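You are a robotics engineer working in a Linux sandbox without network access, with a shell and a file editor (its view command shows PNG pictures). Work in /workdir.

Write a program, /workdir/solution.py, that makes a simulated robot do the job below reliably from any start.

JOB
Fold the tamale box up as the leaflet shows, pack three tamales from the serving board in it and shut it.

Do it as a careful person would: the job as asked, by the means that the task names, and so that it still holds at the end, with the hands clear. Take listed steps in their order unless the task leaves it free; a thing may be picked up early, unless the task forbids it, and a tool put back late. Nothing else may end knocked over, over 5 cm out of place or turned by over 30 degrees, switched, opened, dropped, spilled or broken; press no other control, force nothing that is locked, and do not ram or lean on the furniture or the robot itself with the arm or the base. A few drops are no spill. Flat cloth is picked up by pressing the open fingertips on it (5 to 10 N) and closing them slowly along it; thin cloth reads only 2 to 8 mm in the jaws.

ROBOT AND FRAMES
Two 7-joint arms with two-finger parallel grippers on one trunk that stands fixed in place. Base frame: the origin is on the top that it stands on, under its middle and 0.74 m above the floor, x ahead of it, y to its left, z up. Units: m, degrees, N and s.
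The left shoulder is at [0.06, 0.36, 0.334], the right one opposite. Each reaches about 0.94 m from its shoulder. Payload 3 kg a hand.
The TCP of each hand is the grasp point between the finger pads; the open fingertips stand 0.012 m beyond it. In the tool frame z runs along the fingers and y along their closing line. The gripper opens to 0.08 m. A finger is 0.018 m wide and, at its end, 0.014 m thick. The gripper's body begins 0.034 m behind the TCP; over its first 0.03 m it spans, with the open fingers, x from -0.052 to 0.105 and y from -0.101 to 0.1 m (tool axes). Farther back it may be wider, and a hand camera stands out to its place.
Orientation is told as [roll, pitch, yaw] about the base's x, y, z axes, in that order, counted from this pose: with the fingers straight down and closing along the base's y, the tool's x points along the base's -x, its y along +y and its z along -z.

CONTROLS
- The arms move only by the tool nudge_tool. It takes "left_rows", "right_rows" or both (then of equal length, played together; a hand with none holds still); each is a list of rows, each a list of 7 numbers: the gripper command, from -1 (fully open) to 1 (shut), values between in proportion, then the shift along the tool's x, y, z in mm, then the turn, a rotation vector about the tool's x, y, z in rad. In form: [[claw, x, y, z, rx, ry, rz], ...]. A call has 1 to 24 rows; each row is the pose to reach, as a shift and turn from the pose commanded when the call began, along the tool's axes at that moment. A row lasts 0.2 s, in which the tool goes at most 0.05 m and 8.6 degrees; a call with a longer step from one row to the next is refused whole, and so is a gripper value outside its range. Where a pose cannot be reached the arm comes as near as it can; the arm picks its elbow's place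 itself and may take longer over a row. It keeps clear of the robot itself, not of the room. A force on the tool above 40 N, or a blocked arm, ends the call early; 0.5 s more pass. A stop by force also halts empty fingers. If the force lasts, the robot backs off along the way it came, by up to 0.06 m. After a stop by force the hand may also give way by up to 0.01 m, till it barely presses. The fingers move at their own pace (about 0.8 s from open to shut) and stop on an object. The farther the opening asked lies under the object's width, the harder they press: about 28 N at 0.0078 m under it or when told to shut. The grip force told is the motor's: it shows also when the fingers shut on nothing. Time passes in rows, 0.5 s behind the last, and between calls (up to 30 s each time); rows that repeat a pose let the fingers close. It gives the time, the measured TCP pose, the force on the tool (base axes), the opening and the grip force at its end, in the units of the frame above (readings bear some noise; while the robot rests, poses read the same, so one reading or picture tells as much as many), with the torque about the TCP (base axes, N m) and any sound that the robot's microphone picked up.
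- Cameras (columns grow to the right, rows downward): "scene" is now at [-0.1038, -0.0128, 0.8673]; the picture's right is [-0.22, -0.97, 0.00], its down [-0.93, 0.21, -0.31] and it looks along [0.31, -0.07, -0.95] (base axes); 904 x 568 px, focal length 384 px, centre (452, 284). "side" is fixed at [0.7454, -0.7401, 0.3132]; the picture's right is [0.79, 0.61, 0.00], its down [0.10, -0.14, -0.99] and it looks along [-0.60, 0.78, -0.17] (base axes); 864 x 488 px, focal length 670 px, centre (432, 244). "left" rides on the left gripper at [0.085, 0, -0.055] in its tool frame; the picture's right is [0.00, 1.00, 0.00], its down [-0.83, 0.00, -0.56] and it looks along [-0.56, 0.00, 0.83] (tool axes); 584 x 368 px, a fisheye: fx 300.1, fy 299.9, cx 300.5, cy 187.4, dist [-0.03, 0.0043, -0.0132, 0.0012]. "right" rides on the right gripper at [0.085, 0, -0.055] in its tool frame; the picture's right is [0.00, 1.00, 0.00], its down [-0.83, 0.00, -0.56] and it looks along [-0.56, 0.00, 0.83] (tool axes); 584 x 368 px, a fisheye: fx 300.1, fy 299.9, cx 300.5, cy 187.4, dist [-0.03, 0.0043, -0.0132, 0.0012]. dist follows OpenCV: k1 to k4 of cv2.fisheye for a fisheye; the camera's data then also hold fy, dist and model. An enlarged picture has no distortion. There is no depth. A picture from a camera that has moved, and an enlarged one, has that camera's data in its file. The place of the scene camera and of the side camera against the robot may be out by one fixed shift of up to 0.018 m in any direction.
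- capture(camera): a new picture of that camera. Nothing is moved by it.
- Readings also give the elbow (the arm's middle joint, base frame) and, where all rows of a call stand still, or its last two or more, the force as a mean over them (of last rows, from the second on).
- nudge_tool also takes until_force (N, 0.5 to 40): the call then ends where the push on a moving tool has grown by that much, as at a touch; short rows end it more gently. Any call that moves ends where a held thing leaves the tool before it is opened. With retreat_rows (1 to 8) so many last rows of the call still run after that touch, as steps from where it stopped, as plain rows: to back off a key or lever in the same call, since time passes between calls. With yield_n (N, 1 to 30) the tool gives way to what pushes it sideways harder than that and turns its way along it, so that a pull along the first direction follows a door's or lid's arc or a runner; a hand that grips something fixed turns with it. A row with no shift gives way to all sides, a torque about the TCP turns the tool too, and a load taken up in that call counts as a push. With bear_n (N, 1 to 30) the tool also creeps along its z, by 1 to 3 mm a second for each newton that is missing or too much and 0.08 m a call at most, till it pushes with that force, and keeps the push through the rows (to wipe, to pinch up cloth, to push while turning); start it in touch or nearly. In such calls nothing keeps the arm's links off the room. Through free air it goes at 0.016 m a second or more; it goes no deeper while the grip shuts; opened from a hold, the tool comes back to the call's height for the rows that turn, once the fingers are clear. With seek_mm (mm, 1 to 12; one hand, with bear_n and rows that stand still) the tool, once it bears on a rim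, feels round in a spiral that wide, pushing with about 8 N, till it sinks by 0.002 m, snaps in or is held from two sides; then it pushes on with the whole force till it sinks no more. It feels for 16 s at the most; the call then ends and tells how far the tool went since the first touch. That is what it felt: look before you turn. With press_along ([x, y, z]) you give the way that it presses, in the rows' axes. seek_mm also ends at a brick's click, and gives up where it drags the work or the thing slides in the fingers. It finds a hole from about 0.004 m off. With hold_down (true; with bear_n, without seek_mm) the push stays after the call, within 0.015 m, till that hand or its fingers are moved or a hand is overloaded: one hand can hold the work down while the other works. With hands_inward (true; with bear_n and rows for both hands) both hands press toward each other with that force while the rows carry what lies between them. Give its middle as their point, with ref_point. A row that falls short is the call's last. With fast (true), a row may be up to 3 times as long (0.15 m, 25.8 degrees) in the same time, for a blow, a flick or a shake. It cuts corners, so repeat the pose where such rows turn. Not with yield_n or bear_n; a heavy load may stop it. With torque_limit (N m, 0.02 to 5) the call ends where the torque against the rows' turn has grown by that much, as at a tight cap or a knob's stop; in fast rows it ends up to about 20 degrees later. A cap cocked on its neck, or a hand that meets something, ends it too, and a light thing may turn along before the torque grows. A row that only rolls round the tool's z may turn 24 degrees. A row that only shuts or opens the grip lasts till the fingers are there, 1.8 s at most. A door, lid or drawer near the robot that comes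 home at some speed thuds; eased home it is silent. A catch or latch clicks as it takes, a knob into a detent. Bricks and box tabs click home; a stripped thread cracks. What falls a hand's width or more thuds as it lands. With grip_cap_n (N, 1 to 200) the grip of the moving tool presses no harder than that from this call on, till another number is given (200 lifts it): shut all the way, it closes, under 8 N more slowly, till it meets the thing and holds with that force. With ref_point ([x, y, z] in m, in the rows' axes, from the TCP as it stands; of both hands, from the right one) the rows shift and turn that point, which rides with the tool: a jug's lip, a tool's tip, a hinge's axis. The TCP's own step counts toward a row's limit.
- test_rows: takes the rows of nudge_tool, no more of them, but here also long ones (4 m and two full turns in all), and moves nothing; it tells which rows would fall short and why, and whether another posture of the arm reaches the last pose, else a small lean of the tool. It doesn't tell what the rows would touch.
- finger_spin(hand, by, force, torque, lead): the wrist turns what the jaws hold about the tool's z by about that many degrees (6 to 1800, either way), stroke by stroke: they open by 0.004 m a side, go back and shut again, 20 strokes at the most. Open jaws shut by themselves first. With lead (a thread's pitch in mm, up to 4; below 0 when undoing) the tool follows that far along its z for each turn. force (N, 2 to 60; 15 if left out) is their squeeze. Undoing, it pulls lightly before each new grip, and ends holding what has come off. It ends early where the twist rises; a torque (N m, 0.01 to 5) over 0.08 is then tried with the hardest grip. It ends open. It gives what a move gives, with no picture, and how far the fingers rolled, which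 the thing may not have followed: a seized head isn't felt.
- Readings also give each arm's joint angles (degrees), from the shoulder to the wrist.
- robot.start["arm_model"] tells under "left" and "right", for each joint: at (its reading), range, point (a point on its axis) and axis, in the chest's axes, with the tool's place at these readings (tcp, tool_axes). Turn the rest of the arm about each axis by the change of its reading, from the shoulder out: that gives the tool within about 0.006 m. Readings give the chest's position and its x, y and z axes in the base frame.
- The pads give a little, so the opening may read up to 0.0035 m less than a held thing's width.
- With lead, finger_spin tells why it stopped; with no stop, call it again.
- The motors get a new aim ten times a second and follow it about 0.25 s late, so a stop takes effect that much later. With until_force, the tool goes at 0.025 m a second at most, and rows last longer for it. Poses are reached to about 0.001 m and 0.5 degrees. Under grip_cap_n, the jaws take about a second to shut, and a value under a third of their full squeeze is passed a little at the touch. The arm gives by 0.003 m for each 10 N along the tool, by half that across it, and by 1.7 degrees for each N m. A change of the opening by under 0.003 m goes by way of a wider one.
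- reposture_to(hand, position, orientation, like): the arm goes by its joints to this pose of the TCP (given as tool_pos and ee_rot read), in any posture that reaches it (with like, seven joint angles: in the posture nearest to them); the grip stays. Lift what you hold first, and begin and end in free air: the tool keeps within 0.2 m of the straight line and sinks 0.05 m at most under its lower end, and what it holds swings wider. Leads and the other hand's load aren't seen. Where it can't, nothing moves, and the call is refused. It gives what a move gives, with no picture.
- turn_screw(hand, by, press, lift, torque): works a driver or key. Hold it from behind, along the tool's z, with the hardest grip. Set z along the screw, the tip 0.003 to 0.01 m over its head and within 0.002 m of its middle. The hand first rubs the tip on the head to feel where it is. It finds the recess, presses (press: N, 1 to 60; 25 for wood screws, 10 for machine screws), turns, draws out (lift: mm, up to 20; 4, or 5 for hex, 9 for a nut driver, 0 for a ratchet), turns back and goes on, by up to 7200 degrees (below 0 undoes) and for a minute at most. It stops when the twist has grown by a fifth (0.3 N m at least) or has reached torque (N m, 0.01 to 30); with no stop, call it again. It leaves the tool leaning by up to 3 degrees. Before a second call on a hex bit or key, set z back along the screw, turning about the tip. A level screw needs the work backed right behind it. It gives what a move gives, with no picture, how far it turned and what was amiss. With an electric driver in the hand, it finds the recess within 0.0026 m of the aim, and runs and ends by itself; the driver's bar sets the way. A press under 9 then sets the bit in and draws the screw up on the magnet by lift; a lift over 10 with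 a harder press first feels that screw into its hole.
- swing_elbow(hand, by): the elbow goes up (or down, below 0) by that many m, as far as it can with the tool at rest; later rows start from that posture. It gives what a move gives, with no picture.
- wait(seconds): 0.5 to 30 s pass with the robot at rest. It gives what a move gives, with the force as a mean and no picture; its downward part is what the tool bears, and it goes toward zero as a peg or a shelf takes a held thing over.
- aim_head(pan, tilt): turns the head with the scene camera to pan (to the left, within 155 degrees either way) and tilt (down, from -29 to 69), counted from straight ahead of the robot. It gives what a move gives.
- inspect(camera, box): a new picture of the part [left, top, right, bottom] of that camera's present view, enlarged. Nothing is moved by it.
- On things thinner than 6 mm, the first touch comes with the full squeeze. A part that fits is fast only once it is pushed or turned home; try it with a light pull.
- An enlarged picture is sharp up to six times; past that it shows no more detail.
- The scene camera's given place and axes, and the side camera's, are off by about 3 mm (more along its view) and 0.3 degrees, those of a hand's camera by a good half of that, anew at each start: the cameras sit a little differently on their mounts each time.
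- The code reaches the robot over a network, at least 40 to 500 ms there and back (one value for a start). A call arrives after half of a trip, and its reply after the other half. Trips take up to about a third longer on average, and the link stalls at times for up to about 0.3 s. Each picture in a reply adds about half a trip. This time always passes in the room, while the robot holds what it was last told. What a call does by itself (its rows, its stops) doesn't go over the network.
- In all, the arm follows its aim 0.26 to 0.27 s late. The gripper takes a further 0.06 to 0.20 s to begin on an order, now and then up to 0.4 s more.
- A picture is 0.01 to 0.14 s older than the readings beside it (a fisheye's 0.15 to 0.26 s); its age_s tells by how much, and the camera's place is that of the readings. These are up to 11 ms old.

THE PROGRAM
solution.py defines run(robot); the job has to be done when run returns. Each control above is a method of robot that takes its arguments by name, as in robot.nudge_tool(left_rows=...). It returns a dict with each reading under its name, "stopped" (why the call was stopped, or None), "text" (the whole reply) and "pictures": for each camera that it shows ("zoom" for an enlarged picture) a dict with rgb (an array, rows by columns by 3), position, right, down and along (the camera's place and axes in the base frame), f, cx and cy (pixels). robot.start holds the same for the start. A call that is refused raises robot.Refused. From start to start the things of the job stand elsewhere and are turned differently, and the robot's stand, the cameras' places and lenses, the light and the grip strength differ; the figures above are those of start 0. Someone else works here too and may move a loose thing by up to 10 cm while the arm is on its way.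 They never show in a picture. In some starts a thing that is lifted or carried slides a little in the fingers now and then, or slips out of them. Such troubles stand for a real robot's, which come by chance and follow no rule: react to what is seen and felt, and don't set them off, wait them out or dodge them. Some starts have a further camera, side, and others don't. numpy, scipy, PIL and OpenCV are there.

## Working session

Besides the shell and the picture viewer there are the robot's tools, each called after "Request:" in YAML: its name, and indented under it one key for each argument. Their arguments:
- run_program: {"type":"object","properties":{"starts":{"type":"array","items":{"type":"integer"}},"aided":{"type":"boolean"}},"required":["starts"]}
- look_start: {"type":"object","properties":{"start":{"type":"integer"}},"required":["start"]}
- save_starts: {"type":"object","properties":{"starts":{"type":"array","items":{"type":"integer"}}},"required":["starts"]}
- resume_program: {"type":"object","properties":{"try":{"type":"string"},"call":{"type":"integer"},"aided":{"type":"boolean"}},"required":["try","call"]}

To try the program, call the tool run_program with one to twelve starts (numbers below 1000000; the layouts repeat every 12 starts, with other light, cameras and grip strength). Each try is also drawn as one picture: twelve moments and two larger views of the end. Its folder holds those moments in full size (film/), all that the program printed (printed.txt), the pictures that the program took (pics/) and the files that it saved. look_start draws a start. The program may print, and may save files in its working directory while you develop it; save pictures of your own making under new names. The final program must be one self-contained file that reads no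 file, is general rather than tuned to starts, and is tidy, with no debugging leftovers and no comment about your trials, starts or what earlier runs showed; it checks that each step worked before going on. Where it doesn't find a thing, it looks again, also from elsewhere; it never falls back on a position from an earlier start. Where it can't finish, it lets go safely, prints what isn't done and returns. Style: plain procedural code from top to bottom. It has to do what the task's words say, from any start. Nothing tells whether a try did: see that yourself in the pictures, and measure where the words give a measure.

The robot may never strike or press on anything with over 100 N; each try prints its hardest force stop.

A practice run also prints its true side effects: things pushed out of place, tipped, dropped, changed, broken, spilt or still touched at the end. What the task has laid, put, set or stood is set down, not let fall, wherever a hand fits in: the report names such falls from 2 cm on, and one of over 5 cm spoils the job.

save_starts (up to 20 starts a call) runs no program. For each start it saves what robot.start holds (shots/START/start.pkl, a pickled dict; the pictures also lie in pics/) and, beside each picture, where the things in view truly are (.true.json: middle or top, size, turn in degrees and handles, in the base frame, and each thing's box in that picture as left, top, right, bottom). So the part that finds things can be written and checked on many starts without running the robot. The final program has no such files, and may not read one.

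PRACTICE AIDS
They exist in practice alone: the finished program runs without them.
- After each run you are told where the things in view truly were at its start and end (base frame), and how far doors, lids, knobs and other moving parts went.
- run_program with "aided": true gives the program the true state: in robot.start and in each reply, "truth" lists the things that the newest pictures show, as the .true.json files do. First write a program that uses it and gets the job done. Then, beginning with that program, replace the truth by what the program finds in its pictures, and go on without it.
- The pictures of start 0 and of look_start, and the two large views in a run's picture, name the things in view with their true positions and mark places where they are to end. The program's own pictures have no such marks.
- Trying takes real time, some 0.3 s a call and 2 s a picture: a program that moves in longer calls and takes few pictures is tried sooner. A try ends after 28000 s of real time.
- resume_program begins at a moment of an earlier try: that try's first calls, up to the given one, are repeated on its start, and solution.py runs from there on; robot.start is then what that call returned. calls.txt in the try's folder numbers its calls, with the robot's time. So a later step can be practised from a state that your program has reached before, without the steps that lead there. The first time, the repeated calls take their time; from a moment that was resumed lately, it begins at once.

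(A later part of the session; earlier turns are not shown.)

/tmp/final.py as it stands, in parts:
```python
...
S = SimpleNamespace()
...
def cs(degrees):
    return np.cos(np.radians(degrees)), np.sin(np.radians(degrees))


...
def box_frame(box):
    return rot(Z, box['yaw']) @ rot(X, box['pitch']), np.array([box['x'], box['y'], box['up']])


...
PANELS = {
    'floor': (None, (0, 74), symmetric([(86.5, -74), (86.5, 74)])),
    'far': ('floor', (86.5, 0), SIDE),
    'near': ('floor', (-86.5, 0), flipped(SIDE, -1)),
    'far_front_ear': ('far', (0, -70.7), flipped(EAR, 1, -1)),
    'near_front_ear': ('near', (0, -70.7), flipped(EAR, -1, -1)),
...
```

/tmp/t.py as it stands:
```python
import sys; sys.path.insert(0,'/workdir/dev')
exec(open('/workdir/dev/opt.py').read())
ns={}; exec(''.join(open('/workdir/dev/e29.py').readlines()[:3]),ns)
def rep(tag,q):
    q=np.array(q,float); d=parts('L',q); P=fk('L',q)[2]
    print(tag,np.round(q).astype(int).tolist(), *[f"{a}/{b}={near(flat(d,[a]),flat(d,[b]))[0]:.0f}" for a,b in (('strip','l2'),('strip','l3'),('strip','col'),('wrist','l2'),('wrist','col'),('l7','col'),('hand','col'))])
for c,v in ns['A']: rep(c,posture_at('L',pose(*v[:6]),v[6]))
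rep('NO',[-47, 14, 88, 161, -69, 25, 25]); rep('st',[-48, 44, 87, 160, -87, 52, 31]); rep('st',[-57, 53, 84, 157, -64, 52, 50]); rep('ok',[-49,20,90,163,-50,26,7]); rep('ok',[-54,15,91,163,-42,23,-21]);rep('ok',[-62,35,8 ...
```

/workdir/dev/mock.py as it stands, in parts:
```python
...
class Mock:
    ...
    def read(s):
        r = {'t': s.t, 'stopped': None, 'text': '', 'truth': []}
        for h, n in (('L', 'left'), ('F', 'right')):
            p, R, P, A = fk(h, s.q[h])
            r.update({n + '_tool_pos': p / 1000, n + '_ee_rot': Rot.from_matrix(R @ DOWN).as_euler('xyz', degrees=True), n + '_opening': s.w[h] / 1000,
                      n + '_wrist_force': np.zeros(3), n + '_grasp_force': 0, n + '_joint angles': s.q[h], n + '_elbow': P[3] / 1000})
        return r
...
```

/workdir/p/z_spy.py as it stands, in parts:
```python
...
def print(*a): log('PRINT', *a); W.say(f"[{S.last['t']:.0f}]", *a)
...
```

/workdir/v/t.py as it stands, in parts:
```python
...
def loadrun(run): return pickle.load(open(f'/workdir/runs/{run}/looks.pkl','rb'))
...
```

```bash
cd /workdir && export OMP_NUM_THREADS=1 && cat v/truth.py | head -40; cat > v/t12.py <<'E'
exec(open('/workdir/v/t.py').read())
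for r in sorted(glob.glob('/workdir/runs/088_*')+glob.glob('/workdir/runs/099_*')+glob.glob('/workdir/runs/10[01]_*')):
    run=r.split('/')[-1]; L=loadrun(run); out=[]
    for n,l in enumerate(L):
        if not l['tag'].startswith('raise the back') or l['box']['up']<105 or 'F' not in l['pics']: continue
        S.box={**dict.fromkeys(PANELS,0.),**l['box']}
        B,o=box_frame(S.box); c,s=cs(max(S.box['back'],0)); d={t['name']:t for t in l['truth']}
        def off(name):
            if name not in d: return float('nan')
            p=B.T@(1000*np.array(d[name]['centre'])*[1,l['m'],1]-o)-[0,74,1.5]
            return f"{p@[0,c,s]-54:.0f}/{p@[0,-s,c]:.0f}"
        out.append(f"back={S.box['back']:.0f} flap={S.box['flap']:.0f} lid {off('tamale box lid')} flap {off('tamale box lid flap')}")
    print(run,' | '.join(out),flush=True)
E
python3 v/t12.py
```

```text
def r1(v): return '[' + ' '.join(f'{x:.1f}' for x in v) + ']'
PIV={k:np.array([*v,1.5]) for k,v in {'floor':(0,0),'far':(86.5,0),'near':(-86.5,0),'front':(0,-74),'back':(0,74),'rim':(0,-127.1),'inner':(0,-133.9),'lid':(0,127),'flap':(0,265.2),'far_wing':(82,196.2),'near_wing':(-82,196.2),'far_front_ear':(113.7,-70.7),'near_front_ear':(-113.7,-70.7),'far_back_ear':(113.7,70.7),'near_back_ear':(-113.7,70.7)}.items()}
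def truth_of(truth,m,prev=None,exact=True):
    b=dict(prev or dict.fromkeys((*POSE,*PANELS,'tilt'),0.)); near,far=('left','right') if m>0 else ('right','left'); piv={}
    for t in truth:
        n=t['name']
        if n=='tamale box': b.update(x=1000*t['centre'][0],y=1000*m*t['centre'][1],yaw=((t['yaw'] if m>0 else 180-t['yaw'])+180)%360-180,up=max(0,1000*t['centre'][2]-2),tilt=t['tilt']); piv['floor']=1000*np.array(t['centre'])*[1,m,1]
        elif 'now' in t and n.startswith('tamale box '):
            k=n[11:].replace(near,'near').replace(far,'far').replace(' side','').replace('wall top','rim').replace(' wall','').replace('lid ','').replace(' ','_'); b[k]=t['now']; piv[k]=1000*np.array(t['pivot'])*[1,m,1]
    if exact and 'floor' in piv and len(piv)>2:
        idx={k:i for i,k in enumerate(PANELS)}; flat=b['tilt']<1
        def res(v):
            R,t=frames({**b,**dict(zip(POSE,v))}); return np.r_[np.concatenate([(R[idx[k]]@PIV[k]+t[idx[k]]-p)*(1 if flat or k in('floor','far','near','front','back') else .5) for k,p in piv.items()]),v[4]*(30 if flat else 0.02),v[3]*(30 if flat and b['up']<1 else 0)]
        b.update(zip(POSE,least_squares(res,[b['x'],b['y'],b['yaw'],b['up'],0],xtol=1e-4,diff_step=1e-4).x))
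    return b

_truth_of=truth_of
def truth_of(truth,m,prev=None,exact=True):
    if prev: prev={**prev,'floor':0}
    return _truth_of(truth,m,prev,exact)
088_start47 
088_start71 
088_start72 
088_start73 
088_start75 
088_start76 
088_start78 
088_start79 
088_start80 
088_start81 
088_start82 
088_start86 
099_start106 
099_start122 back=0 flap=0 lid 70/-11 flap 160/-19 | back=18 flap=63 lid 70/4 flap 149/24
100_start106 back=0 flap=0 lid 66/-13 flap 157/-22 | back=15 flap=58 lid 63/-14 flap 145/0
100_start131 back=0 flap=0 lid 65/-13 flap 156/-22 | back=18 flap=57 lid 66/2 flap 147/20
100_start134 back=0 flap=0 lid 68/-11 flap 159/-20 | back=12 flap=64 lid 68/-5 flap 147/12
100_start137 back=0 flap=0 lid 68/-11 flap 158/-19 | back=10 flap=62 lid 68/-0 flap 147/19
101_start142 back=0 flap=0 lid 66/-12 flap 157/-21 | back=14 flap=60 lid 64/-10 flap 145/5
101_start144 back=0 flap=0 lid 65/-14 flap 157/-24 | back=9 flap=0 lid 65/-19 flap 155/-28 | back=10 flap=67 lid 63/-5 flap 142/15
101_start146 back=0 flap=0 lid 66/-11 flap 157/-19 | back=7 flap=65 lid 72/5 flap 149/27
101_start148 back=0 flap=0 lid 68/-13 flap 159/-22 | back=13 flap=63 lid 68/-6 flap 147/13
```

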